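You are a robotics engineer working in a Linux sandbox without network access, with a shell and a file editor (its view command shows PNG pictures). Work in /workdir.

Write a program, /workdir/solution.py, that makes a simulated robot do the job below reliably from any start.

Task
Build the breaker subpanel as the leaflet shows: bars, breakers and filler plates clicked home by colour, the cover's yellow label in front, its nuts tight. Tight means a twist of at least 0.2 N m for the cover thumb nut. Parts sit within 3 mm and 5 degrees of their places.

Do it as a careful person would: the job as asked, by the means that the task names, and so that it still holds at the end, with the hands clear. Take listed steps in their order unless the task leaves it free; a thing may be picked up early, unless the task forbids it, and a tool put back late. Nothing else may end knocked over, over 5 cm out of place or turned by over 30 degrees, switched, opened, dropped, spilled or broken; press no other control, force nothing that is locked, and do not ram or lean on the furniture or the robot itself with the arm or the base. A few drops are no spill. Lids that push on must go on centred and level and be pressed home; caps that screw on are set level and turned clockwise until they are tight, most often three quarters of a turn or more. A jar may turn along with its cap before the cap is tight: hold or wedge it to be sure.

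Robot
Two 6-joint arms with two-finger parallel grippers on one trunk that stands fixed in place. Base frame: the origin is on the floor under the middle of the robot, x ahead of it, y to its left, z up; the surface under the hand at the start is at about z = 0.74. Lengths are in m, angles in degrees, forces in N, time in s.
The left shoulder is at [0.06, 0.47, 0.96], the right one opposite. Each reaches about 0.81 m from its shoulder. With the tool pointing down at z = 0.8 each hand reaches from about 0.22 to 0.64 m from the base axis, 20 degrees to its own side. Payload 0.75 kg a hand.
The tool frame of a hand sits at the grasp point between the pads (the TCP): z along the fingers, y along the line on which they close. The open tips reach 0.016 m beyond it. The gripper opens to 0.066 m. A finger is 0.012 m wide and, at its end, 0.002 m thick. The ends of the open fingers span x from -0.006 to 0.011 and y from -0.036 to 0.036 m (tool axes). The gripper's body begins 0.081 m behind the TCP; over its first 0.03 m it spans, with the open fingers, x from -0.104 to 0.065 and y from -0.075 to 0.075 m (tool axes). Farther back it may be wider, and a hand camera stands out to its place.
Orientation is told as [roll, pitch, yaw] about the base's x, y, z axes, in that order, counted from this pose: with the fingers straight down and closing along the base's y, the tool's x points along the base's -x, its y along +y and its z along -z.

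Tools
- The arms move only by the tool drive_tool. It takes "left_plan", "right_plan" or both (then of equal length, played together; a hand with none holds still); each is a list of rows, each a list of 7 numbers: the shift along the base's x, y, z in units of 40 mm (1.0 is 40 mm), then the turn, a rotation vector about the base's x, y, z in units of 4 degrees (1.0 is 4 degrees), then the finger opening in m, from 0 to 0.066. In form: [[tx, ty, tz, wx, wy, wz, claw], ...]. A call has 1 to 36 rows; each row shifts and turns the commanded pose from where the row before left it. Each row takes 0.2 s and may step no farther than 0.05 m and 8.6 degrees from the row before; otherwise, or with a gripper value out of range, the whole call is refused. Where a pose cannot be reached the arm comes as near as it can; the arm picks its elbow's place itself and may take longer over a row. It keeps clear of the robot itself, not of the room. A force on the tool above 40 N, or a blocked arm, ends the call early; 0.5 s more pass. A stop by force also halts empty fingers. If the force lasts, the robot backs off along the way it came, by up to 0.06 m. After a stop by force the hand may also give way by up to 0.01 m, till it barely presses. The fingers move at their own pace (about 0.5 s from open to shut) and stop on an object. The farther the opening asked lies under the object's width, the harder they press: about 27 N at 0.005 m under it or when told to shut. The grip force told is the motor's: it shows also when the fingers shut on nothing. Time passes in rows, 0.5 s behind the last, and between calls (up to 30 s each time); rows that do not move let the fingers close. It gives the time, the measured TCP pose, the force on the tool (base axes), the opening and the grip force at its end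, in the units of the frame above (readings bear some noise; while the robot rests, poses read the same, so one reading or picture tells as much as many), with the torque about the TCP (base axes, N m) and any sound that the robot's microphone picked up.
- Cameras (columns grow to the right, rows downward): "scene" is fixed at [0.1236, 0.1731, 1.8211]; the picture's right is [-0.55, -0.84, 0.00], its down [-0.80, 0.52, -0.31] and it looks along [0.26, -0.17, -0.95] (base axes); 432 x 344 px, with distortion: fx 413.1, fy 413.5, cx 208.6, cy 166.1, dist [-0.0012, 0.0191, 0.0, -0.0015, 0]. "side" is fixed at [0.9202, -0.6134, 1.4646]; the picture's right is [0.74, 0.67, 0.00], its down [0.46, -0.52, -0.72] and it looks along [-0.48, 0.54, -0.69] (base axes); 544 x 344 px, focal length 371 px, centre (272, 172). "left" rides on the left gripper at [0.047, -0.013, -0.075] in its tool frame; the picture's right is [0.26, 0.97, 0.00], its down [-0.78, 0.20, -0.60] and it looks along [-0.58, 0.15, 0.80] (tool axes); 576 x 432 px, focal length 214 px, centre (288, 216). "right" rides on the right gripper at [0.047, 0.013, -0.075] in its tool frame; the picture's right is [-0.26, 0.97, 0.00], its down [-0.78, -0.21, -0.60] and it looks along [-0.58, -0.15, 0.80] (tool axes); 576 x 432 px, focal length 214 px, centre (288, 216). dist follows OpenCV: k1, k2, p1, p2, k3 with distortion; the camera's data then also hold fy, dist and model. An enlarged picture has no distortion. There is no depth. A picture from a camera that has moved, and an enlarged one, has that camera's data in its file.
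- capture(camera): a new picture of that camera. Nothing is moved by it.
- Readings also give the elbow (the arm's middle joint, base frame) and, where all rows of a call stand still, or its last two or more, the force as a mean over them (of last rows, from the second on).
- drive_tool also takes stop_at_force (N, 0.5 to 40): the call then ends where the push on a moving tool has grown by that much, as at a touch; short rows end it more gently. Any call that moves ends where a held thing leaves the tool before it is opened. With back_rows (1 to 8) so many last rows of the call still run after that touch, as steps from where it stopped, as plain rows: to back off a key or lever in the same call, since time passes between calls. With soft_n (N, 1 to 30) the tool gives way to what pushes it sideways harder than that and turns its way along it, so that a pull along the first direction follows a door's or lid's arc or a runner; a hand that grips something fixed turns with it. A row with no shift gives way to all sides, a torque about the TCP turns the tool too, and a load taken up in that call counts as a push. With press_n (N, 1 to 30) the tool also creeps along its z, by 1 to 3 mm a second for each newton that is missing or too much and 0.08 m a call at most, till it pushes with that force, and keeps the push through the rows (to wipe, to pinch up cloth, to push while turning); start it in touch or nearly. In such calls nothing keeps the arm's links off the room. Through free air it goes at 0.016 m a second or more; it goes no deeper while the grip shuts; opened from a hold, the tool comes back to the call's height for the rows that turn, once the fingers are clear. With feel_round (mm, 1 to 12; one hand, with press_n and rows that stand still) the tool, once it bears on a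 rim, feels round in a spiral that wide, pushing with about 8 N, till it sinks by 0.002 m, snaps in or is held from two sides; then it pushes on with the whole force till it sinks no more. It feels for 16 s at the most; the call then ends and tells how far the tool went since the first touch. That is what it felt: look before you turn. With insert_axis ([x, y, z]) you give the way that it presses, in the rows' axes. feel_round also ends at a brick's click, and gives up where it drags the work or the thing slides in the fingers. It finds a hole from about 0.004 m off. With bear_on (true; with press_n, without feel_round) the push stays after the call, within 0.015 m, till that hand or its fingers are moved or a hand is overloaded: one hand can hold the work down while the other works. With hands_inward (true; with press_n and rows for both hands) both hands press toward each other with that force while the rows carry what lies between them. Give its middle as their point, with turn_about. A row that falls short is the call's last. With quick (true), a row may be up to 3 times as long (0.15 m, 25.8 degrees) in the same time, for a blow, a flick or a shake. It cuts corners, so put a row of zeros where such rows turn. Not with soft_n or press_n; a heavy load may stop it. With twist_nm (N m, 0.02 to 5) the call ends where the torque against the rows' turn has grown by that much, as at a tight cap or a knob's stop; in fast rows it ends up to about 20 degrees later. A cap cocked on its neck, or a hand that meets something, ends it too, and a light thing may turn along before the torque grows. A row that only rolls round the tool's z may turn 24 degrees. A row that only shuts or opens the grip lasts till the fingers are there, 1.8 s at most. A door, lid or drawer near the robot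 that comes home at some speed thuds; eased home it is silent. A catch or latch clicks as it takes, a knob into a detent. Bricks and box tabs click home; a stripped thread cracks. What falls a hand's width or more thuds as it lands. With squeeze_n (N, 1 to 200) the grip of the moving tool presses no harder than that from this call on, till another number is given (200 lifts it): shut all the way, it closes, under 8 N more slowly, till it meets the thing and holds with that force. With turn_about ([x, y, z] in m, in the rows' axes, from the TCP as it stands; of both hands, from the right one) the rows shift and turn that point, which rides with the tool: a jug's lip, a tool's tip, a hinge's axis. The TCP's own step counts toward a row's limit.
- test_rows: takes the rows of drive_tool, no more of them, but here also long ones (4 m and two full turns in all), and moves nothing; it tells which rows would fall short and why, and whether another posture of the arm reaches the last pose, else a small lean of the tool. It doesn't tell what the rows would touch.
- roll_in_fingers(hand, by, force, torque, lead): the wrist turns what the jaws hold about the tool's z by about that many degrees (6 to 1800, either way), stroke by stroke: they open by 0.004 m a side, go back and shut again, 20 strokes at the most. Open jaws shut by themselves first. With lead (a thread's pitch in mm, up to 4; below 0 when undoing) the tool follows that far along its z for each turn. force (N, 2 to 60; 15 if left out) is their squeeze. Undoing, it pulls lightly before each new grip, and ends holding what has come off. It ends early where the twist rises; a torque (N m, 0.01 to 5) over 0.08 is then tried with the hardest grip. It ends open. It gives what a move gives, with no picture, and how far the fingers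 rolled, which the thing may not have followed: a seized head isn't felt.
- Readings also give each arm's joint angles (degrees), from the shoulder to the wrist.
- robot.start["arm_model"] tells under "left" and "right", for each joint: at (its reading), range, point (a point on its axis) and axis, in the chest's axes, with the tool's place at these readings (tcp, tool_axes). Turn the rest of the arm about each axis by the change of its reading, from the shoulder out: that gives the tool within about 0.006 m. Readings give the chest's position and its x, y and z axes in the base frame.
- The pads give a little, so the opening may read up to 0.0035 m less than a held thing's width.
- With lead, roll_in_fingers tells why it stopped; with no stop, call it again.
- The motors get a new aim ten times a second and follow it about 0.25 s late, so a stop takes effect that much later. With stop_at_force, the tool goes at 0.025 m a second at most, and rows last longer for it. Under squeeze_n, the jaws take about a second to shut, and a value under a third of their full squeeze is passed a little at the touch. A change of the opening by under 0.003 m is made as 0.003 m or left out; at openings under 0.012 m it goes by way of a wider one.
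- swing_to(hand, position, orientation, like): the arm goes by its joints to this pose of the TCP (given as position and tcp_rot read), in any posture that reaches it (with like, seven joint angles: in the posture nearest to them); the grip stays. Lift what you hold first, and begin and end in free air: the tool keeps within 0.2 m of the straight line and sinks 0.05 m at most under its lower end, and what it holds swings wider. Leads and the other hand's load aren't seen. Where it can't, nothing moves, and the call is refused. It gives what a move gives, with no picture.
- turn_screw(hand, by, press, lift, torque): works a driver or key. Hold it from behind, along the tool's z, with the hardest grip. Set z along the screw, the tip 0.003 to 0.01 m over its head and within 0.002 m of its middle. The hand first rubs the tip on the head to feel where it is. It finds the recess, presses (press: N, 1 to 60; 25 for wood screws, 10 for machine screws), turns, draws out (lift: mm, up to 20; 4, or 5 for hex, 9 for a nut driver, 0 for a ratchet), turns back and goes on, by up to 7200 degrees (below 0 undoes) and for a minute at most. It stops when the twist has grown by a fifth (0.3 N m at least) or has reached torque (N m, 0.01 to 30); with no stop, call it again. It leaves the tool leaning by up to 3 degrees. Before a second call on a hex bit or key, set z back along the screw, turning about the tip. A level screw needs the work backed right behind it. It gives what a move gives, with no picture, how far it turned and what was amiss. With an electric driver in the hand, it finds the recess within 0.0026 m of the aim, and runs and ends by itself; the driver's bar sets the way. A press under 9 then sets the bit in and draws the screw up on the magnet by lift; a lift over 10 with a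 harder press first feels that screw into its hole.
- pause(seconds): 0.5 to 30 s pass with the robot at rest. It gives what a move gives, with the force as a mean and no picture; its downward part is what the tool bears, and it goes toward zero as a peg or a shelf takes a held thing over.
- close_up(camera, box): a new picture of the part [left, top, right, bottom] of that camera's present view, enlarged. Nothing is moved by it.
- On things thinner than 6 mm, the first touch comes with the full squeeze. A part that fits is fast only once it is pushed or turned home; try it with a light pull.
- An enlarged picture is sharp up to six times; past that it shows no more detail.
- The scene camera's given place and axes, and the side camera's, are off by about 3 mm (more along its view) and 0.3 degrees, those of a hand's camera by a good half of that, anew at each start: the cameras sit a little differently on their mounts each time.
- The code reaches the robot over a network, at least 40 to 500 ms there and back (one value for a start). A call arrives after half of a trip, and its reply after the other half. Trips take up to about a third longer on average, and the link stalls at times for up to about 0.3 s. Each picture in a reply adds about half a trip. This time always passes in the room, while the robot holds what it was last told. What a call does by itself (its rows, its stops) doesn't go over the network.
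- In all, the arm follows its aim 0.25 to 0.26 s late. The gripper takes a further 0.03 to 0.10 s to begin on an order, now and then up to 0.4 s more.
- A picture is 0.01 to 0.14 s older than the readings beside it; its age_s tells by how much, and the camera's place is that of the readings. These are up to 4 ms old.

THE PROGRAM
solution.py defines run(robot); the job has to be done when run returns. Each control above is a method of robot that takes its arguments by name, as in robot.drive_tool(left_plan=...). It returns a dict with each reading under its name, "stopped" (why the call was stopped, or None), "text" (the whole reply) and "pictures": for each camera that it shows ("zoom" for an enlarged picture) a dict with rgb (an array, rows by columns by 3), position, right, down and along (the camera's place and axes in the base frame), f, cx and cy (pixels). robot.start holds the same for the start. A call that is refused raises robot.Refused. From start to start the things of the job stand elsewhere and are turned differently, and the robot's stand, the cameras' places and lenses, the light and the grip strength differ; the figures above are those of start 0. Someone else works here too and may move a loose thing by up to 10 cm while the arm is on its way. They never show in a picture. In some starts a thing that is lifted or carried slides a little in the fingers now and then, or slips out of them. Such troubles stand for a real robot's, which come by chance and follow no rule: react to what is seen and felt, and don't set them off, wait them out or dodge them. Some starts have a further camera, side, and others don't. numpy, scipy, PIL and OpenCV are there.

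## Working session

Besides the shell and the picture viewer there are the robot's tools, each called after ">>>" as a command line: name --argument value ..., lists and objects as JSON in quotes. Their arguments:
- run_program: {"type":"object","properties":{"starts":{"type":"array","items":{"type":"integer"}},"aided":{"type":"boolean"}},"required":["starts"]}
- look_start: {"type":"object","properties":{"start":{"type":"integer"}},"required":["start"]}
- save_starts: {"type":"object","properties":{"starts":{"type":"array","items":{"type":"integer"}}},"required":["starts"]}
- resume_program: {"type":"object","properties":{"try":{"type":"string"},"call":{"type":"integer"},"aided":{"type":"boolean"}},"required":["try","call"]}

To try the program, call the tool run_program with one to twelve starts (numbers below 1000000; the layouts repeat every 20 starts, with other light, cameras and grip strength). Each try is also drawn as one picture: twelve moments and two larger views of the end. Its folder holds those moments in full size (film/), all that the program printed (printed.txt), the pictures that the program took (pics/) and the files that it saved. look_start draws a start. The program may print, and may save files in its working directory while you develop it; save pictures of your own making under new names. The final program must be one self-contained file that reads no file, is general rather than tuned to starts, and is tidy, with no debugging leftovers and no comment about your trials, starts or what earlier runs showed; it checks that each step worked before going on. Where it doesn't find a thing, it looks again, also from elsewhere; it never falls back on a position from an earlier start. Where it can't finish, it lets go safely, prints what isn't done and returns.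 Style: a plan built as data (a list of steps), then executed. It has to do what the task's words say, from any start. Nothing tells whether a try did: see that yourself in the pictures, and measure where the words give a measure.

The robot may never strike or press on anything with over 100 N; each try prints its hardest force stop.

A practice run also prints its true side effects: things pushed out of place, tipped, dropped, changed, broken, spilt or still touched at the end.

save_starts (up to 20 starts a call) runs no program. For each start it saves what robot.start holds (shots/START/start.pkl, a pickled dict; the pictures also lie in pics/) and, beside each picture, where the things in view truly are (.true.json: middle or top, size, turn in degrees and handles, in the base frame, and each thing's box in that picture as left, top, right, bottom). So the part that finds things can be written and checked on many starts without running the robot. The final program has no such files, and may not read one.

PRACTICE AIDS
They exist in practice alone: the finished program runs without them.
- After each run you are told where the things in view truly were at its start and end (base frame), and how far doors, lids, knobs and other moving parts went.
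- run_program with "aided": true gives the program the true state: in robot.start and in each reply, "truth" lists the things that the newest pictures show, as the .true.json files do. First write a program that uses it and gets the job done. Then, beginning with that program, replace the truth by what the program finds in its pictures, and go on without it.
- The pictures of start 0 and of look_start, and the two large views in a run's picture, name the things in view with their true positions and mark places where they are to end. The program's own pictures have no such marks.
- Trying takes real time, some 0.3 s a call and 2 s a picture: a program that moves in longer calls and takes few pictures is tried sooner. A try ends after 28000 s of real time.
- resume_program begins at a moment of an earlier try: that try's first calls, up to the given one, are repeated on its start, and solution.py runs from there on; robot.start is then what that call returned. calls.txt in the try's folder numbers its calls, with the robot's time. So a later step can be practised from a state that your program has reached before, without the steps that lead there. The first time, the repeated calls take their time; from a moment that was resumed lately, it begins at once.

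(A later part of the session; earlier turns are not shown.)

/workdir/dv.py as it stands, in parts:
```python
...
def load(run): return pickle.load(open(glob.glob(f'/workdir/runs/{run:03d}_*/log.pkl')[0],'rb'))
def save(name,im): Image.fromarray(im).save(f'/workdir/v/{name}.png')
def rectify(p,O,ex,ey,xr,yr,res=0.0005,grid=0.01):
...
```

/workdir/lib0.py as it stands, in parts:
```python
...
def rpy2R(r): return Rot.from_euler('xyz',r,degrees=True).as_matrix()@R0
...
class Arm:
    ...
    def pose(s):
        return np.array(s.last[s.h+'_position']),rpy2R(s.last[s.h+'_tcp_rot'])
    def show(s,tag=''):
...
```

View /workdir/v/m.png

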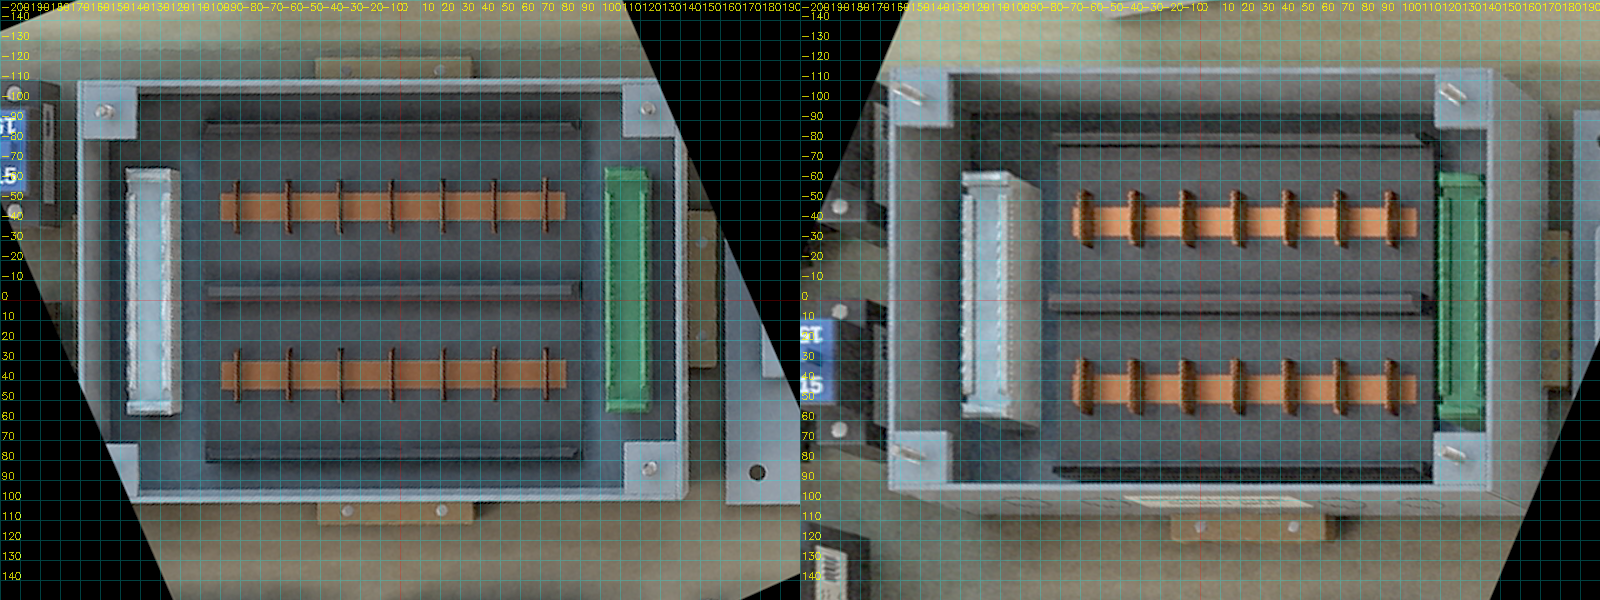

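```bash
mkdir -p /workdir/src; cd /workdir; cat > src/a_head.py <<'E'
"""Builds the breaker subpanel: bars, main breaker, two rows of breakers, cover, nuts and filler plates.

The arms' own readings are off by millimetres and degrees, so every fine move is steered by the hand's camera:
solid models of the box and of the parts are fitted to the edges in its pictures.
"""
import cv2
import numpy as np
from scipy.spatial.transform import Rotation

MM = 0.001
X, Y, Z = np.eye(3)


# ---------------------------------------------------------------- poses

def unit(v):
    v = np.asarray(v, float)
    return v / np.linalg.norm(v, axis=-1, keepdims=True)


def turn(axis, degrees):
    return Rotation.from_rotvec(unit(axis) * np.radians(degrees)).as_matrix()


def pose(place=(0, 0, 0), axes=np.eye(3)):
    T = np.eye(4)
    T[:3, :3], T[:3, 3] = axes, place
    return T


def inv(T):
    return pose(-T[:3, :3].T @ T[:3, 3], T[:3, :3].T)


def apply(T, points):
    return np.asarray(points, float) @ T[:3, :3].T + T[:3, 3]


def shifted(T, by):
    return pose(by) @ T


def rotvec(R):
    return Rotation.from_matrix(R[:3, :3]).as_rotvec()


def nudged(T, twist, about=None):
    """T shifted by twist[:3] and turned by the rotation vector twist[3:] about a point (its origin if none)."""
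    about = T[:3, 3] if about is None else about
    R = Rotation.from_rotvec(twist[3:]).as_matrix()
    return pose(about + twist[:3] - R @ about, R) @ T


def gap(A, B):
    """The twist that takes pose A to pose B."""
    return np.concatenate([B[:3, 3] - A[:3, 3], rotvec(B[:3, :3] @ A[:3, :3].T)])


def between(A, B, share):
    return nudged(A, gap(A, B) * share)


def degrees_apart(a, b):
    return np.degrees(np.arccos(np.clip(unit(a) @ unit(b), -1, 1)))


def heading(v):
    return np.degrees(np.arctan2(v[1], v[0]))


def wrapped(angle, period=360):
    return (angle + period / 2) % period - period / 2

E
cat > src/b_solids.py <<'E'

# ---------------------------------------------------------------- solid models

SIDES = 16


class Solid:
    """A convex body between two polygons with as many corners (in mm). Smooth ones have no creases at their sides."""

    def __init__(self, low, high, colour, smooth=False, trusted=True):
        n = len(low)
        self.corners = np.vstack([low, high]) * MM
        faces = [list(range(n)), list(range(n, 2 * n))] + [[i, (i + 1) % n, n + (i + 1) % n, n + i] for i in range(n)]
        planes = []
        for face in faces:
            ring = self.corners[face]
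            normal = unit(np.cross(ring - ring.mean(0), np.roll(ring, -1, 0) - ring.mean(0)).sum(0))
            normal *= np.sign(normal @ (ring.mean(0) - self.corners.mean(0)))
            planes.append([*normal, (ring @ normal).max()])
        self.planes = np.array(planes)
        self.edges = np.array([e for i in range(n) for e in (
            (i, (i + 1) % n, 0, 2 + i, 0), (n + i, n + (i + 1) % n, 1, 2 + i, 0),
            (i, n + i, 2 + (i - 1) % n, 2 + i, int(smooth)))])
        self.colour, self.trusted = np.array(colour, float), trusted


def prism(outline, axis, span, colour, **kind):
    """An outline in the two other axes, drawn out along the given axis."""
    return Solid(*[np.insert(np.array(outline, float), axis, end, axis=1) for end in span], colour, **kind)


def block(xs, ys, zs, colour, **kind):
    return prism([(xs[0], ys[0]), (xs[1], ys[0]), (xs[1], ys[1]), (xs[0], ys[1])], 2, zs, colour, **kind)


def disc(middle, radius, zs, colour, axis=2, sides=SIDES, **kind):
    a = np.arange(sides) * 2 * np.pi / sides
    radius = radius * 2 / (1 + np.cos(np.pi / sides))
    return prism(np.stack([np.cos(a), np.sin(a)], 1) * radius + middle, axis, zs, colour, smooth=True, **kind)


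def around(middle, size):
    return middle - size / 2, middle + size / 2


def cast(eye, rays, solids):
    """For rays from one eye: depth, colour and normal of the first of the (solid, pose) pairs that each one meets."""
    depth = np.full(len(rays), np.inf)
    colour, normal = np.zeros((len(rays), 3)), np.zeros((len(rays), 3))
    ahead = unit(rays)
    for solid, T in solids:
        corners = apply(T, solid.corners) - eye
        middle = corners.mean(0)
        size = ((corners - middle) ** 2).sum(1).max()
        near = np.flatnonzero(middle @ middle - np.maximum(ahead @ middle, 0) ** 2 <= size)
        if not len(near):
            continue
        normals = solid.planes[:, :3] @ T[:3, :3].T
        rate = rays[near] @ normals.T
        rate[np.abs(rate) < 1e-12] = 1e-12
        t = (solid.planes[:, 3] + normals @ (T[:3, 3] - eye)) / rate
        entries = np.where(rate < 0, t, -np.inf)
        entry = entries.max(1)
        hit = (entry <= np.where(rate > 0, t, np.inf).min(1)) & (entry > 0) & (entry < depth[near])
        which = near[hit]
        depth[which], colour[which], normal[which] = entry[hit], solid.colour, normals[entries[hit].argmax(1)]
    return depth, colour, normal


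def placed(solids, T):
    return [(solid, T) for solid in solids]

E
cat > src/c_vision.py <<'E'

# ---------------------------------------------------------------- fitting models to pictures

class View:
    """A picture with its camera: `frame` has the picture's right, down and along as its axes."""

    def __init__(self, picture, correction=np.eye(4)):
        self.rgb = np.asarray(picture["rgb"])
        self.image = cv2.GaussianBlur(self.rgb.astype(np.float32), (0, 0), 0.7)
        u, _, vt = np.linalg.svd(np.stack([picture["right"], picture["down"], picture["along"]], 1))
        self.told = pose(picture["position"], u @ vt)
        self.frame = correction @ self.told
        self.f, self.centre = picture["f"], np.array([picture["cx"], picture["cy"]])
        self.size = np.array(self.rgb.shape[1::-1])

    @property
    def eye(self):
        return self.frame[:3, 3]

    def project(self, points):
        p = apply(inv(self.frame), points)
        return self.centre + self.f * p[..., :2] / np.maximum(p[..., 2:], 1e-3)

    def depth(self, points):
        return (points - self.eye) @ self.frame[:3, 2]

    def rays(self, pixels):
        flat = (pixels - self.centre) / self.f
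        return np.concatenate([flat, np.ones_like(flat[..., :1])], -1) @ self.frame[:3, :3].T

    def on_level(self, pixels, z):
        rays = self.rays(np.asarray(pixels, float))
        return self.eye + rays * (z - self.eye[2]) / rays[..., 2:]

    def shows(self, pixels, margin=0):
        return ((pixels > margin) & (pixels < self.size - margin)).all(-1)

    def colours(self, pixels):
        at = (np.atleast_2d(pixels) - 0.5).astype(np.float32)
        at = at.reshape(len(at), -1, 2)
        seen = cv2.remap(self.image, at[..., 0], at[..., 1], cv2.INTER_LINEAR, borderMode=cv2.BORDER_REPLICATE)
        return seen.reshape(*np.shape(pixels)[:-1], 3)


def expected_colours(view, pixels, solids):
    """What the models should look like at these pixels, and how deep they lie there."""
    depth, colour, normal = cast(view.eye, view.rays(pixels), solids)
    colour = colour * (0.6 + 0.4 * np.clip(normal[:, 2:], 0, 1) ** 2)
    colour[~np.isfinite(depth)] = WOOD
    return depth, colour


class Outline:
    """Points along those edges of a body that a view should show, each with the colour step across it."""

    def __init__(self, view, solids, T, others=(), spacing=6.0):
        self.view = view
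        eye = apply(inv(T), view.eye)
        ends, source = [], []
        for s, solid in enumerate(solids):
            front = solid.planes[:, :3] @ eye > solid.planes[:, 3]
            a, b, smooth = front[solid.edges[:, 2]], front[solid.edges[:, 3]], solid.edges[:, 4] > 0
            pairs = solid.edges[np.where(smooth, a ^ b, a | b) & solid.trusted, :2]
            ends.append(solid.corners[pairs])
            source.append(np.insert(pairs, 0, s, axis=1))
        ends, source = np.vstack(ends), np.vstack(source)
        nearest = np.maximum(view.depth(apply(T, ends)).min(1), 0.06)
        length = np.linalg.norm(ends[:, 1] - ends[:, 0], axis=1) * view.f / nearest
        counts = np.where(length > 2, np.maximum(length // spacing, 1), 0).astype(int)
        edge = np.repeat(np.arange(len(ends)), counts)
        share = (np.arange(len(edge)) - np.repeat(np.cumsum(counts) - counts, counts) + 0.5) / counts[edge]
        way = ends[edge, 1] - ends[edge, 0]
        local = ends[edge, 0] + way * share[:, None]
        points = apply(T, local)
        pixels, depth = view.project(points), view.depth(points)
        tangent = view.project(apply(T, local + unit(way) * 1e-4)) - pixels
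        keep = view.shows(pixels, 3) & (depth > 0.02) & (np.linalg.norm(tangent, axis=1) * depth / view.f > 2e-5)
        pixels, depth, tangent = pixels[keep], depth[keep], unit(tangent[keep])
        normal = tangent @ [[0, 1], [-1, 0]]
        probes = pixels + np.array([-0.8, -0.02, 0.02, 0.8])[:, None, None] * normal
        deep, colour = expected_colours(view, probes.reshape(-1, 2), placed(solids, T) + list(others))
        deep, colour = deep.reshape(4, -1), colour.reshape(4, -1, 3)
        step = colour[3] - colour[0]
        contrast = np.linalg.norm(step, axis=1) / (np.linalg.norm(colour[0] + colour[3], axis=1) / 2 + 40)
        good = (deep[1:3].min(0) > depth - 0.3 * MM) & (deep[[0, 3]].min(0) > depth - 8 * MM) & (contrast > 0.12)
        good &= np.abs(colour[1] - colour[2]).sum(1) > 1
        self.local, self.source, self.share = local[keep][good], source[edge][keep][good], share[keep][good]
        self.pixels, self.normal, self.tangent = pixels[good], normal[good], tangent[good]
        self.step, self.contrast = unit(step[good]), np.minimum(contrast[good], 0.7)

    def __len__(self):
        return len(self.pixels)

    def search(self, reach):
        """Looks across each point, up to `reach` pixels either way, for colour steps of the expected kind."""
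        self.reach = reach = int(np.ceil(reach)) + 1
        offsets = np.arange(-reach - 1, reach + 2)
        line = self.pixels[:, None] + offsets[:, None] * self.normal[:, None]
        profile = sum(self.view.colours(line + k * self.tangent[:, None]) for k in (-1.5, 0, 1.5)) / 3
        rise = profile[:, 2:] - profile[:, :-2]
        along = np.einsum("nsc,nc->ns", rise, self.step)
        likeness = np.clip(along / (np.linalg.norm(rise, axis=2) + 1e-6), 0, 1) ** 2
        level = np.linalg.norm(profile[:, 1:-1], axis=2) + 40
        self.score = np.tanh(np.maximum(along / level - 0.015, 0) / (0.35 * self.contrast[:, None])) * likeness
        self.score *= self.view.shows(line[:, 1:-1], 1)
        a, b, c = along[:, :-2], along[:, 1:-1], along[:, 2:]
        strength = np.where((b > a) & (b >= c), self.score[:, 1:-1], 0)
        where = offsets[2:-2] + np.clip(0.5 * (a - c) / np.minimum(a - 2 * b + c, -1e-6), -0.5, 0.5)
        best = np.argsort(-strength, 1)[:, :4]
        self.found, self.strength = np.take_along_axis(where, best, 1), np.take_along_axis(strength, best, 1)

    def across(self, points):
        return ((self.view.project(points) - self.pixels) * self.normal).sum(-1)

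    def support(self, poses, blur):
        """How well the found steps bear out each of these poses of the body."""
        score = cv2.GaussianBlur(self.score.astype(np.float32), (2 * int(2 * blur) + 1, 1), blur)
        points = np.einsum("kij,nj->kni", poses[:, :3, :3], self.local) + poses[:, None, :3, 3]
        index = np.rint(self.across(points)).astype(int) + self.reach
        inside = (index >= 0) & (index < score.shape[1])
        return (score[np.arange(len(self)), np.where(inside, index, 0)] * inside) @ self.contrast

    def match(self, points, width):
        """For each point: how far its likeliest step lies off (pixels), and the weight that this deserves."""
        off = self.found - self.across(points)[:, None]
        belief = self.strength * np.exp(-0.5 * (off / width) ** 2)
        total = belief.sum(1)
        return (belief * off).sum(1) / (total + 1e-9), total / (total + 0.25) * self.contrast / 0.7

    def slopes(self, points, about):
        """How each point moves across its edge with a twist of the body about a point."""
        view = self.view
        p = apply(inv(view.frame), points)
        grad = np.column_stack([self.normal, -(self.normal * p[:, :2]).sum(1) / p[:, 2]]) * view.f / p[:, 2:]
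        grad = grad @ view.frame[:3, :3].T
        return np.hstack([grad, np.cross(points - about, grad)])


class Fit:
    """The outcome of a fit: the pose, the share of the outline that was found, and the pose's covariance."""

    def __init__(self, T, share=0.0, count=0, covariance=np.eye(6), about=np.zeros(3)):
        self.T, self.share, self.count, self.covariance, self.about = T, share, count, covariance, about

    def doubt(self, point):
        """The standard deviation of where this point of the body lies."""
        J = np.hstack([np.eye(3), -np.cross(np.eye(3), point - self.about)])
        return np.sqrt(np.linalg.eigvalsh(J @ self.covariance @ J.T).max())


def freedom(shift, degrees, axes=np.eye(3)):
    """Twists (as columns) by which a pose may be off: shifts in mm along, and turns about, the given axes."""
    spread = np.concatenate([np.broadcast_to(shift, 3) * MM, np.radians(np.broadcast_to(degrees, 3))])
    return np.kron(np.eye(2), axes[:3, :3]) * np.maximum(spread, 1e-7)


def fit(views, solids, T, free, others=(), about=None, spacing=6.0, draws=1500):
    """Fits the pose T of a body to the views. `free` tells how far it may be off (one standard deviation)."""
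    about = T[:3, 3] if about is None else about
    state, covariance = np.zeros(6), np.eye(6)
    rng = np.random.default_rng(0)
    result = Fit(T)
    for stage in range(3):
        now = nudged(T, free @ state, about)
        outlines = [o for o in (Outline(v, solids, now, others, spacing) for v in views) if len(o)]
        if sum(map(len, outlines)) < 10:
            return result
        widths = (1.6, 1.2, 0.9, 0.7, 0.7)
        if stage == 0:
            spread = max(np.percentile(np.linalg.norm(o.slopes(apply(now, o.local), about) @ free, axis=1), 90)
                         for o in outlines)
            for o in outlines:
                o.search(np.clip(2.5 * spread, 5, 60))
            scale = 1.0
            while scale * spread > 2.0:
                trials = state + scale * np.vstack([np.zeros(6), rng.normal(size=(draws, 6))])
                twists = trials @ free.T
                R = Rotation.from_rotvec(twists[:, 3:]).as_matrix()
                poses = np.tile(np.eye(4), (len(trials), 1, 1))
                poses[:, :3, :3] = R @ T[:3, :3]
                poses[:, :3, 3] = R @ (T[:3, 3] - about) + about + twists[:, :3]
                blur = max(1.0, 0.2 * scale * spread)
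                merit = sum(o.support(poses, blur) for o in outlines) * np.exp(-0.004 * (trials ** 2).sum(1))
                state, scale = trials[merit.argmax()], scale * 0.4
            widths = (3.0, 2.4, 1.8, 1.4, 1.0)
        else:
            for o in outlines:
                o.search(6 if stage == 1 else 3)
            widths = (2.4,) * (stage == 1) * 2 + widths
        for width in widths:
            now = nudged(T, free @ state, about)
            H, g, found = np.eye(6), -state, 0.0
            for o in outlines:
                points = apply(now, o.local)
                off, weight = o.match(points, width)
                J = o.slopes(points, about) @ free
                found += weight.sum()
                weight = weight / (4 * width ** 2)
                H, g = H + J.T @ (J * weight[:, None]), g + J.T @ (weight * off)
            covariance = np.linalg.inv(H)
            state = state + covariance @ g
        whole = sum(o.contrast.sum() / 0.7 for o in outlines)
        result = Fit(nudged(T, free @ state, about), found / (0.8 * whole), found, free @ covariance @ free.T, about)
    return result

E
cat > pm.py <<'E'
# parametric models for measuring (dev only)
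import numpy as np
for f in ('a_head','b_solids','c_vision'): exec(open(f'/workdir/src/{f}.py').read())
WOOD=(175,150,100)
BOARD=(105,95,70);STEEL=(145,160,180);BLACK=(50,50,54);PAN=(62,64,70);COPPER=(185,105,55);WHITE=(205,215,220);GREEN=(55,145,80);RED=(205,55,55);BLUE=(60,100,190);YELLOW=(225,200,50);ORANGE=(215,105,35);PINE=(160,120,70);FLOOR=(70,82,95);SILVER=(200,200,200)
P0=dict(bx=105,by=150,bh=52,wall=3,postx=79,posty=124,floor=3,studx=90,study=136,studr=2.5,studh=70,
 panx=88,pany=95,panz=7,row=43,cuw=14,cuy=89,pitch=26.3,stabx=27,stabt=2,stabh=17,stabc=2,stabcw=.6,railw=10,railh=15,railc=3,railcw=2.5,
 hy=120,hw=20,hx=60,hz=36,hiw=12.6,hix=55.3,hh=42,hc=2,hcw=1.2,hsx=50,
 l=74,w=25,sh=44,nl=44,nh=59,tl=9,tw=13,th=69,pl=42,pw=23,mw=51,mtw=39,lbl=44,lb0=17,lb1=39,scx=30,scr=3.5,sw=3,sd=10)
def box_model(p):
    g=type('G',(),p);S=[]
    S.append(block((-g.bx+g.wall,g.bx-g.wall),(-g.by+g.wall,g.by-g.wall),(0,g.floor),FLOOR,trusted=False))
    for s in(-1,1):
        S.append(block((s*g.bx,s*(g.bx-g.wall)),(-g.by,g.by),(0,g.bh),STEEL))
        S.append(block((-g.bx,g.bx),(s*g.by,s*(g.by-g.wall)),(0,g.bh),STEEL))
        for t in(-1,1):
            S.append(block((s*g.postx,s*(g.bx-1)),(t*g.posty,t*(g.by-1)),(g.floor,g.bh),STEEL))
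            S.append(disc((s*g.studx,t*g.study),g.studr,(g.bh,g.studh),SILVER,sides=8))
        S.append(block(around(s*g.row,g.cuw),(-g.cuy,g.cuy),(g.panz,g.panz+.3),COPPER))
        for k in range(-3,4):
            y=k*g.pitch;t=g.stabt/2
            S.append(prism([(y-t,g.panz),(y+t,g.panz),(y+t,g.stabh-g.stabc),(y+t-g.stabcw,g.stabh),(y-t+g.stabcw,g.stabh),(y-t,g.stabh-g.stabc)],0,around(s*g.row,g.stabx),(130,70,40)))
        c=WHITE if s>0 else GREEN;y=s*g.hy
        S.append(block((-g.hx,g.hx),around(y,g.hw),(g.floor,g.hz),c))
        for t in(-1,1):
            S.append(prism([(y+t*g.hiw/2,g.hz),(y+t*g.hw/2,g.hz),(y+t*g.hw/2,g.hh),(y+t*(g.hiw/2+g.hcw),g.hh),(y+t*g.hiw/2,g.hh-g.hc)],0,(-g.hsx,g.hsx),c))
            S.append(prism([(t*g.hix,g.hz),(t*g.hx,g.hz),(t*g.hx,g.hh),(t*(g.hix+g.hcw),g.hh),(t*g.hix,g.hh-g.hc)],1,around(y,g.hw),c))
        a=s*(2*g.row-g.railw/2)
        S.append(prism([(a,g.panz),(s*g.panx,g.panz),(s*g.panx,g.railh),(a+s*g.railcw,g.railh),(a,g.railh-g.railc)],1,(-g.pany,g.pany),PAN))
    S.append(block((-g.panx,g.panx),(-g.pany,g.pany),(g.floor,g.panz),PAN))
    a=g.railw/2
    S.append(prism([(-a,g.panz),(a,g.panz),(a,g.railh-g.railc),(a-g.railcw,g.railh),(-a+g.railcw,g.railh),(-a,g.railh-g.railc)],1,(-g.pany,g.pany),PAN))
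    return S
def breaker_model(p,c):
    g=type('G',(),p);main=c==YELLOW
    w=g.mw if main else g.w
    S=[block(around(0,g.l),around(0,w),(0,g.sh),BLACK),block(around(0,g.nl),around(0,w),(g.sh,g.nh),BLACK),
       block(around(0,g.pl),around(0,w-g.w+g.pw),(g.nh,g.nh+.2),c),block(around(0,g.tl),around(0,g.mtw if main else g.tw),(g.nh,g.th),c),
       block(around(0,g.lbl),around(0,w+.2),(g.lb0,g.lb1),(255,255,255))]
    for s in(-1,1):
        for y in((-g.pitch/2,g.pitch/2) if main else (0,)): S.append(disc((s*g.scx,y),g.scr,(g.sh,g.sh+.3),SILVER,sides=8))
    return S
def board_model(): return [block((-205,120),(-480,410),(-12,0),BOARD,trusted=False)]
def draw(view,outs,scale=1):
    im=cv2.resize((255*(view.rgb/255.)**.7).astype(np.uint8),None,fx=scale,fy=scale,interpolation=cv2.INTER_CUBIC)
    for o in outs:
        if not len(o): continue
        o.search(3);off=np.abs(o.found);ok=((off<1.2)&(o.strength>.15)).any(1)
        for p,t,k in zip(o.pixels,o.tangent,ok):
            a,b=(p-t*1.2)*scale-.5,(p+t*1.2)*scale-.5
            cv2.line(im,tuple(np.rint(a*16).astype(int)),tuple(np.rint(b*16).astype(int)),(0,255,0) if k else (255,0,255),1,cv2.LINE_AA,4)
    return im
E
cat > t1.py <<'E'
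from dv import *
from pm import *
import time
L=load(7)
K=pose((0.485,0.1,0.752))
B=box_model(P0);oth=placed(board_model(),K)
ims=[]
for k in (7,16):
    v=View(L[k][1]);t=time.time()
    f=fit([v],B,K,freedom(6,.3),oth)
    print(f.T[:3,3],np.degrees(rotvec(f.T)),f.share,f.count,time.time()-t)
    ims.append(draw(v,[Outline(v,B,f.T,oth)],1.8)[:617])
save('m',np.hstack(ims))
E
python3 t1.py
```

```text
[0.49006957 0.10897001 0.75673908] [ 0.22318511 -0.02192577  0.23611156] 0.6425684882734033 378.187235119959 1.0902602672576904
[0.49453351 0.10120152 0.75406136] [ 0.11284782 -0.48472449 -0.13214384] 0.578856515037121 434.97614376687113 1.1898229122161865
```

View /workdir/v/m.png

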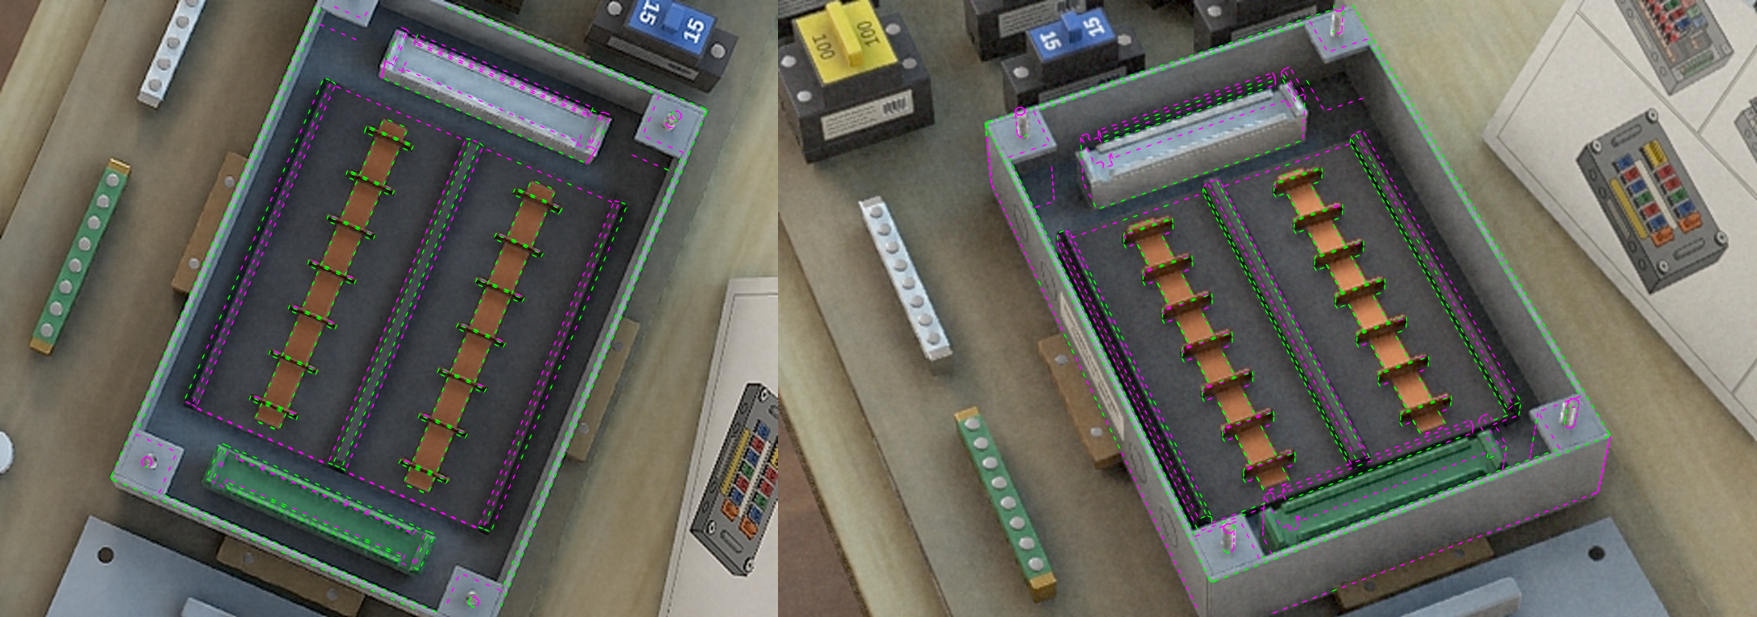

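```bash
cd /workdir; cat > ba.py <<'E'
from dv import *
from pm import *
import copy
def moved(S,T):
    out=[]
    for s in S:
        c=copy.copy(s);c.corners=apply(T,s.corners);n=s.planes[:,:3]@T[:3,:3].T
        c.planes=np.column_stack([n,s.planes[:,3]+n@T[:3,3]]);out.append(c)
    return out
def finger_solids(w):
    S=[]
    for s in(-1,1):
        y=w/2
        def sec(z,x0,x1,t): return [(x0,s*y,z),(x1,s*y,z),(x1,s*(y+t),z),(x0,s*(y+t),z)]
        S.append(Solid(sec(18,-7,11,4),sec(-75,-38,42,45),(40,40,40),trusted=False))
    return S
def tool_pose(r,hand): return pose(r[hand+'_position'],rpy2R(r[hand+'_tcp_rot']))
def groups(L,hand=None):
    G={}
    for t,p,r in L:
        if 'dist' in p: continue
        v=View(p);v.hand=None
        for h in('left','right'):
            if np.linalg.norm(np.array(r[h+'_position'])-p['position'])<0.12: v.hand=h;v.tool=tool_pose(r,h);v.w=r[h+'_gripper_width']*1000;v.r=r
        G.setdefault(tuple(np.round(p['position'],3)),[]).append(v)
    return list(G.values())
def occ(v):
    return placed(finger_solids(v.w),v.frame@inv(v.told)@v.tool) if v.hand else []
def localise(g,S,K,extra):
    v=g[0]
    if v.hand:
        f=fit(g[:1],S,K,freedom(4,2),extra+occ(v),about=v.tool[:3,3]-v.tool[:3,2]*.15,draws=4000)
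    else: f=fit(g[:3],S,K,freedom(6,.3),extra)
    for v in g: v.frame=K@inv(f.T)@v.frame
    return f
def adjust(G,world,p,names,K,extra,widths=(2.5,2,1.5,1.2,1,1),sig=1.5,spacing=8):
    p=dict(p)
    for width in widths:
        S=world(p);off=np.cumsum([0]+[len(s.corners) for s in S]);C=np.vstack([s.corners for s in S])
        D=np.stack([(np.vstack([s.corners for s in world({**p,n:p[n]+.01})])-C)/.01 for n in names],-1)
        n=len(names);N=n+6*len(G);H=np.zeros((N,N));b=np.zeros(N)
        H[:n,:n]=np.eye(n)/sig**2
        rows=[]
        for gi,g in enumerate(G):
            sl=slice(n+6*gi,n+6*gi+6);H[sl,sl]=np.diag([1/.005**2]*3+[1/.02**2]*3)
            for v in g:
                o=Outline(v,S,K,extra+occ(v),spacing)
                if len(o)<5: continue
                zf=max(1,v.f/np.median(v.depth(apply(K,o.local)))/2000)
                o.search(3*width*zf+2)
                ia,ib=off[o.source[:,0]]+o.source[:,1],off[o.source[:,0]]+o.source[:,2]
                Jc=o.slopes(apply(K,o.local),K[:3,3])
                Jp=np.einsum('ni,nip->np',Jc[:,:3],D[ia]*(1-o.share[:,None,None])+D[ib]*o.share[:,None,None])
                J=np.zeros((len(o),N));J[:,:n]=Jp;J[:,sl]=Jc
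                rows.append((o,J,zf))
        x=np.zeros(N)
        for it in range(6):
            HH=H.copy();bb=-H@x;tot=0;cnt=0
            for o,J,zf in rows:
                of=o.found-(J@x)[:,None];be=o.strength*np.exp(-.5*(of/width/zf)**2);t=be.sum(1)
                r=(be*of).sum(1)/(t+1e-9);w=t/(t+.25)*o.contrast/.7;tot+=w.sum();cnt+=o.contrast.sum()/.7;w=w/(width*zf)**2
                HH+=J.T@(J*w[:,None]);bb+=J.T@(w*r)
            x+=np.linalg.solve(HH,bb)
        for i,k in enumerate(names): p[k]+=x[i]
        for gi,g in enumerate(G):
            T=nudged(K,x[n+6*gi:n+6*gi+6])
            for v in g: v.frame=K@inv(T)@v.frame
        sd=np.sqrt(np.diag(np.linalg.inv(HH)))
        print('width',width,'share %.3f'%(tot/cnt/.8),flush=True)
    print(', '.join('%s=%.2f(%.2f)'%(k,p[k],sd[i]) for i,k in enumerate(names)))
    return p
BR=[(BLUE,-37,190),(RED,-37,250),(BLUE,-37,310),(RED,-37,370),(BLUE,75,190),(RED,75,310),(BLUE,75,370),(YELLOW,-149,232),(RED,-149,310),(GREEN,-149,370)]
def world(p):
    S=box_model(p)
    for c,x,y in BR: S+=moved(breaker_model(p,c),pose(((x+p.get('dx',0))*MM,(y+p.get('dy',0))*MM,0)))
    return S
if __name__=='__main__':
    K=pose((0.485,0.1,0.752));extra=placed(board_model(),K)
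    p={**P0,'hz':25,'hh':31,'dx':0,'dy':0}
    G=groups(load(5))+groups(load(7)[6:])+groups(load(6)[:1])
    S=world(p)
    for g in G:
        f=localise(g,S,K,extra);print(g[0].hand,len(g),'%.2f'%f.share,np.round(gap(K,f.T)[:3]*1000,1),np.round(np.degrees(gap(K,f.T)[3:]),2))
    names=[k for k in p if k not in('by','sw','sd','stabcw','hcw','railcw')]
    p=adjust(G,world,p,names,K,extra)
    pickle.dump((p,[[v.frame for v in g] for g in G]),open('ba1.pkl','wb'))
    S=world(p)
    vs=[G[0][1],G[1][4],G[1][3],G[2][2],G[0][5],G[0][4]]
    ims=[draw(v,[Outline(v,S,K,extra+occ(v))]) for v in vs]
    save('m',np.vstack([np.hstack(ims[:3]),np.hstack(ims[3:])]))
E
time python3 ba.py
```

```text
left 1 0.49 [ 10.  -14.6   3.4] [-3.54 -2.12 -0.94]
left 5 0.63 [  7.  -11.4   3.1] [-2.84 -0.56 -1.82]
left 2 0.53 [ 6.3 -5.6  3.7] [-0.62 -0.92 -0.95]
left 4 0.70 [ 6.2 -5.8  4.5] [-1.65 -0.34 -1.41]
left 4 0.59 [ 4.4 -6.4 11.1] [-0.89 -1.72 -0.36]
left 2 0.35 [ 5.4 -9.6  9.5] [-1.05 -1.36 -1.  ]
None 8 0.62 [5.  9.2 4. ] [ 0.36 -0.1   0.25]
None 9 0.50 [10.4  2.7 -0.3] [ 0.05 -0.87 -0.06]
left 1 0.60 [  4.1 -11.9  -1.5] [-1.58 -0.83 -0.71]
left 1 0.57 [9.1 1.6 1.6] [-0.6  -0.75 -1.66]
left 1 0.51 [ 6.7 -0.2  4. ] [-0.4  -1.38 -1.28]
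width 2.5 share 0.797
width 2 share 0.793
width 1.5 share 0.770
width 1.2 share 0.751
width 1 share 0.809
width 1 share 0.856
bx=104.89(0.03), bh=53.24(0.08), wall=2.89(0.02), postx=75.89(0.06), posty=121.11(0.06), floor=4.26(0.13), studx=89.20(0.08), study=134.11(0.10), studr=1.94(0.07), studh=69.48(0.19), panx=90.83(0.06), pany=96.51(0.05), panz=11.28(0.09), row=42.99(0.02), cuw=14.11(0.03), cuy=88.12(0.06), pitch=26.22(0.01), stabx=27.87(0.09), stabt=2.04(0.04), stabh=20.87(0.10), stabc=5.05(1.05), railw=12.59(0.38), railh=16.38(0.14), railc=-2.46(1.50), hy=120.88(0.03), hw=21.95(0.04), hx=61.96(0.05), hz=28.53(0.09), hiw=8.96(1.50), hix=54.03(1.50), hh=26.46(1.50), hc=-1.00(1.50), hsx=51.31(1.50), l=73.41(0.05), w=24.52(0.05), sh=39.83(0.07), nl=43.34(0.08), nh=57.79(0.07), tl=7.80(0.14), tw=11.88(0.18), th=68.05(0.10), pl=40.30(0.06), pw=21.40(0.05), mw=50.73(0.08), mtw=38.06(0.46), lbl=50.55(0.11), lb0=15.66(0.08), lb1=34.00(0.07), scx=29.56(0.03), scr=3.49(0.02), dx=-5.09(0.04), dy=-5.06(0.04)Traceback (most recent call last):
  File "/workdir/ba.py", line 88, in <module>
    vs=[G[0][1],G[1][4],G[1][3],G[2][2],G[0][5],G[0][4]]
        ~~~~^^^
IndexError: list index out of range

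real	0m54.512s
user	0m55.996s
sys	0m4.133s
```

View /workdir/v/m.png

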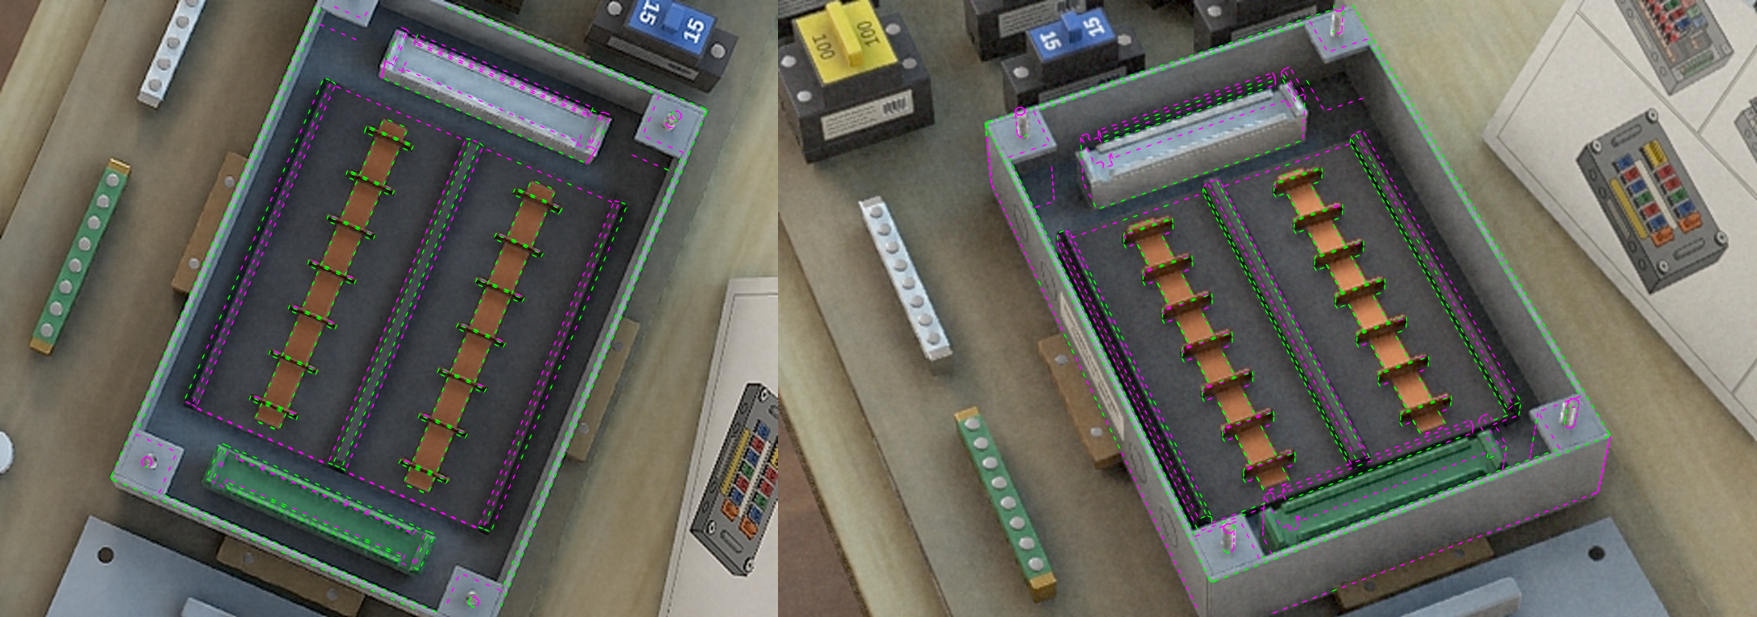

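```bash
cd /workdir; python3 - <<'E'
import re
s=open('ba.py').read()
s=s.replace("G.setdefault(tuple(np.round(p['position'],3)),[]).append(v)","key=next((k for k in G if np.linalg.norm(np.array(k)-p['position'])<.002),tuple(p['position']));G.setdefault(key,[]).append(v)")
s=s[:s.index("if __name__")]+'''if __name__=='__main__':
    K=pose((0.49,0.105,0.752));extra=placed(board_model(),K)
    p={**P0,**dict(bh=53.2,postx=76,posty=121,floor=4,studx=89,study=134,studr=2,panx=91,pany=96.5,panz=11,cuy=88,pitch=26.2,stabx=28,stabh=21,railw=11,railh=17,railc=2,railcw=1.5,hy=121,hw=22,hx=62,hz=27,hh=32,hc=1.5,hiw=13,hix=55.5,l=73.5,w=24.6,sh=40,nl=43.5,nh=58,tl=8,tw=12,th=68.3,pl=40.3,pw=21.4,mtw=38,lbl=50.5,lb0=15.7,lb1=34,scx=29.5,dx=-5,dy=-5)}
    G=groups(load(5))+groups(load(7)[6:])+groups(load(6)[:1])
    S=world(p)
    for g in G:
        f=localise(g,S,K,extra);print(g[0].hand,len(g),'%.2f'%f.share,np.round(gap(K,f.T)[:3]*1000,1),np.round(np.degrees(gap(K,f.T)[3:]),2))
    names=[k for k in p if k not in('by','sw','sd','stabcw','hcw','railcw','stabc','railc','hc')]
    p=adjust(G,world,p,names,K,extra,sig=.7,widths=(2,1.5,1.2,1,1))
    pickle.dump((p,[[v.frame for v in g] for g in G]),open('ba1.pkl','wb'))
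    S=world(p)
    vs=[G[0][2],G[1][4],G[1][3],G[2][2],G[0][4],G[2][3]]
    ims=[draw(v,[Outline(v,S,K,extra+occ(v))]) for v in vs]
    save('m',np.vstack([np.hstack(ims[:3]),np.hstack(ims[3:])]))
'''
open('ba.py','w').write(s)
E
time python3 ba.py
```

```text
left 6 0.78 [  4.1 -18.3   4.1] [-3.32 -0.39 -1.81]
left 6 0.74 [  0.2 -10.3   1.3] [-1.5   0.02 -1.27]
left 6 0.80 [ 2.3 -7.1  9.8] [-0.44 -1.56 -0.72]
None 8 0.70 [0.  4.1 1.4] [ 0.1  -0.07  0.27]
None 9 0.74 [ 2.9 -6.2  3.5] [-0.09 -0.   -0.11]
left 1 0.77 [ -3.1 -16.7  -1.8] [-1.79  0.66 -1.86]
left 1 0.70 [ 2.8 -3.6  0.4] [-0.62 -0.44 -1.62]
left 1 0.74 [ 1.2 -4.9  2.5] [-0.94 -0.45 -1.56]
width 2 share 0.880
width 1.5 share 0.863
width 1.2 share 0.840
width 1 share 0.820
width 1 share 0.820
bx=104.86(0.03), bh=53.33(0.08), wall=2.90(0.02), postx=75.89(0.06), posty=121.14(0.06), floor=4.27(0.13), studx=89.14(0.08), study=134.18(0.10), studr=1.95(0.07), studh=69.60(0.19), panx=90.77(0.06), pany=96.43(0.05), panz=11.47(0.09), row=42.94(0.01), cuw=14.14(0.03), cuy=88.11(0.06), pitch=26.23(0.01), stabx=27.76(0.08), stabt=1.95(0.03), stabh=20.89(0.09), railw=11.42(0.05), railh=16.45(0.10), hy=120.95(0.03), hw=21.89(0.05), hx=61.89(0.06), hz=26.65(0.13), hiw=10.97(0.07), hix=54.39(0.08), hh=28.56(0.09), hsx=50.24(0.12), l=73.43(0.05), w=24.51(0.05), sh=39.80(0.07), nl=43.31(0.08), nh=57.79(0.07), tl=7.83(0.13), tw=11.90(0.18), th=68.04(0.10), pl=40.27(0.06), pw=21.42(0.05), mw=50.75(0.08), mtw=38.03(0.40), lbl=50.57(0.11), lb0=15.66(0.08), lb1=34.00(0.07), scx=29.55(0.03), scr=3.51(0.02), dx=-4.97(0.04), dy=-5.01(0.04)
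real	0m37.028s
user	0m38.365s
sys	0m2.699s
```

View /workdir/v/m.png

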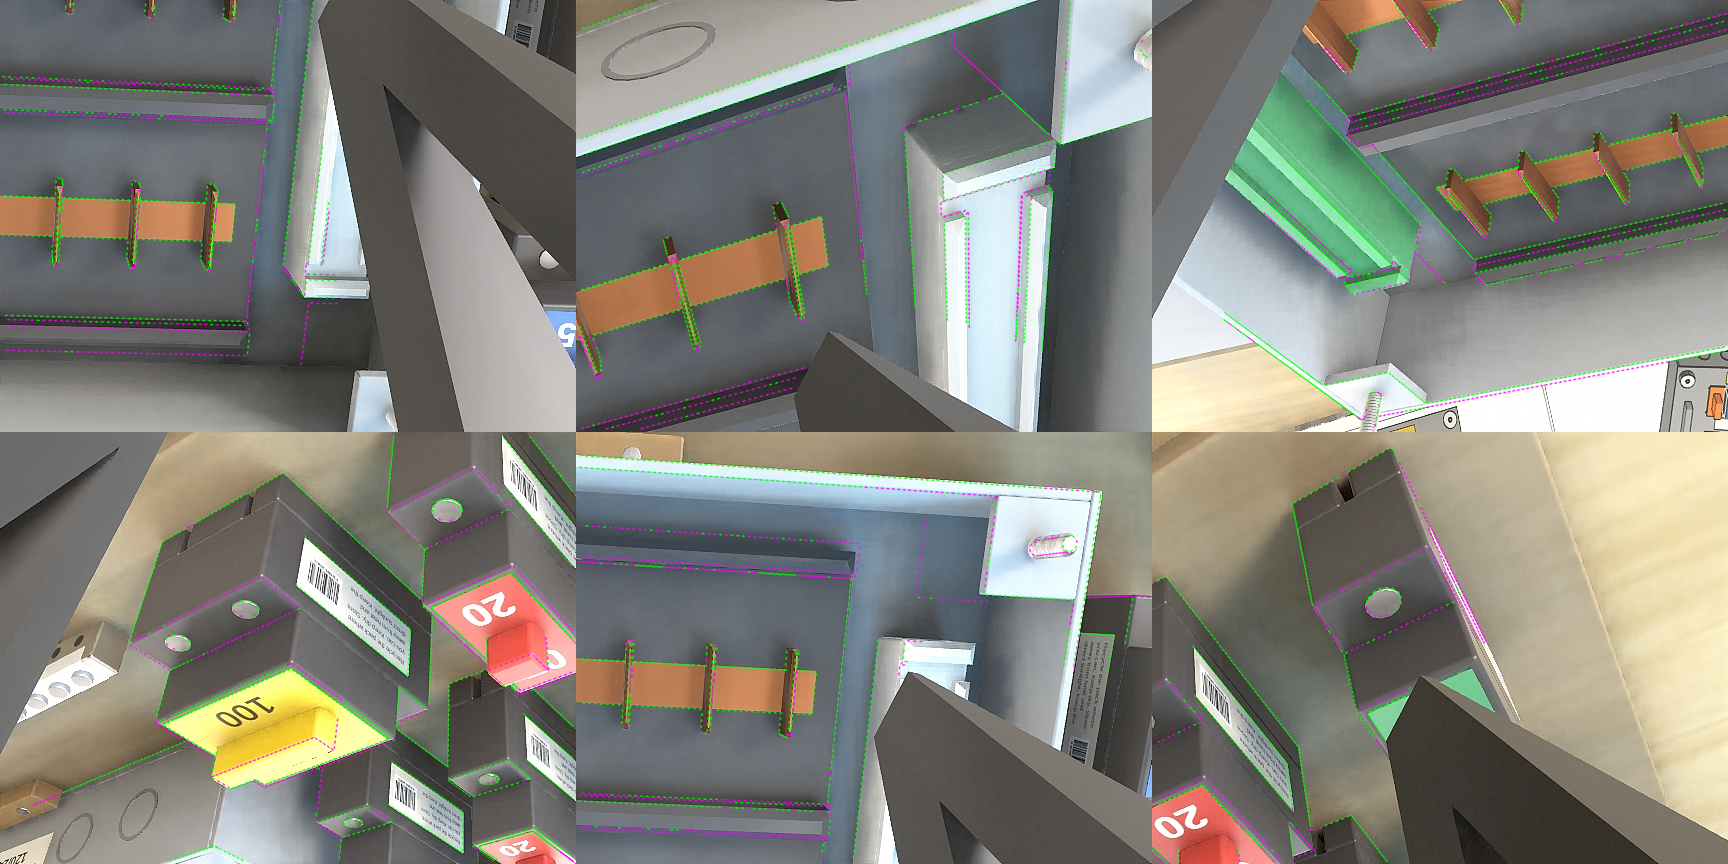

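```bash
cd /workdir; cat > t2.py <<'E'
from ba import *
p,fr=pickle.load(open('ba1.pkl','rb'))
G=groups(load(5))+groups(load(7)[6:])+groups(load(6)[:1])
for g,f in zip(G,fr):
    for v,t in zip(g,f): v.frame=t
def pic(v): return dict(rgb=v.rgb,position=v.eye,right=v.frame[:3,0],down=v.frame[:3,1],along=v.frame[:3,2],f=v.f,cx=v.centre[0],cy=v.centre[1])
O=np.array([.49,.105,.752])
ims=[]
ims.append(rectify(pic(G[1][3]),O+[0,-.0965,0],X,-Z,(-.02,.02),(-.035,.005),.0001,.005))
ims.append(rectify(pic(G[1][3]),O+[0,-.0965,0],X,-Z,(.065,.105),(-.035,.005),.0001,.005))
ims.append(rectify(pic(G[1][4]),O+[-.062,0,0],Y,-Z,(.10,.14),(-.04,.0),.0001,.005))
ims.append(rectify(pic(G[1][4]),O+[-.050,0,0],Y,-Z,(.10,.14),(-.04,.0),.0001,.005))
ims.append(rectify(pic(G[1][4]),O+[0,.110,0],X,-Z,(-.075,-.035),(-.04,.0),.0001,.005))
ims.append(rectify(pic(G[2][3]),O+[-.154-.037,0,0],Y,-Z,(.345,.385),(-.035,.005),.0001,.005))
ims.append(rectify(pic(G[1][4]),O+[-.057,0,0],Y,-Z,(.06,.10),(-.035,.005),.0001,.005))
ims.append(rectify(pic(G[1][3]),O+[0,-.121,0],X,-Z,(.068,.108),(-.075,-.035),.0001,.005))
ims=[cv2.resize(i,(400,400)) for i in ims]
save('m',np.vstack([np.hstack(ims[:4]),np.hstack(ims[4:])]))
E
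python3 t2.py
```

```text
(no output)
```

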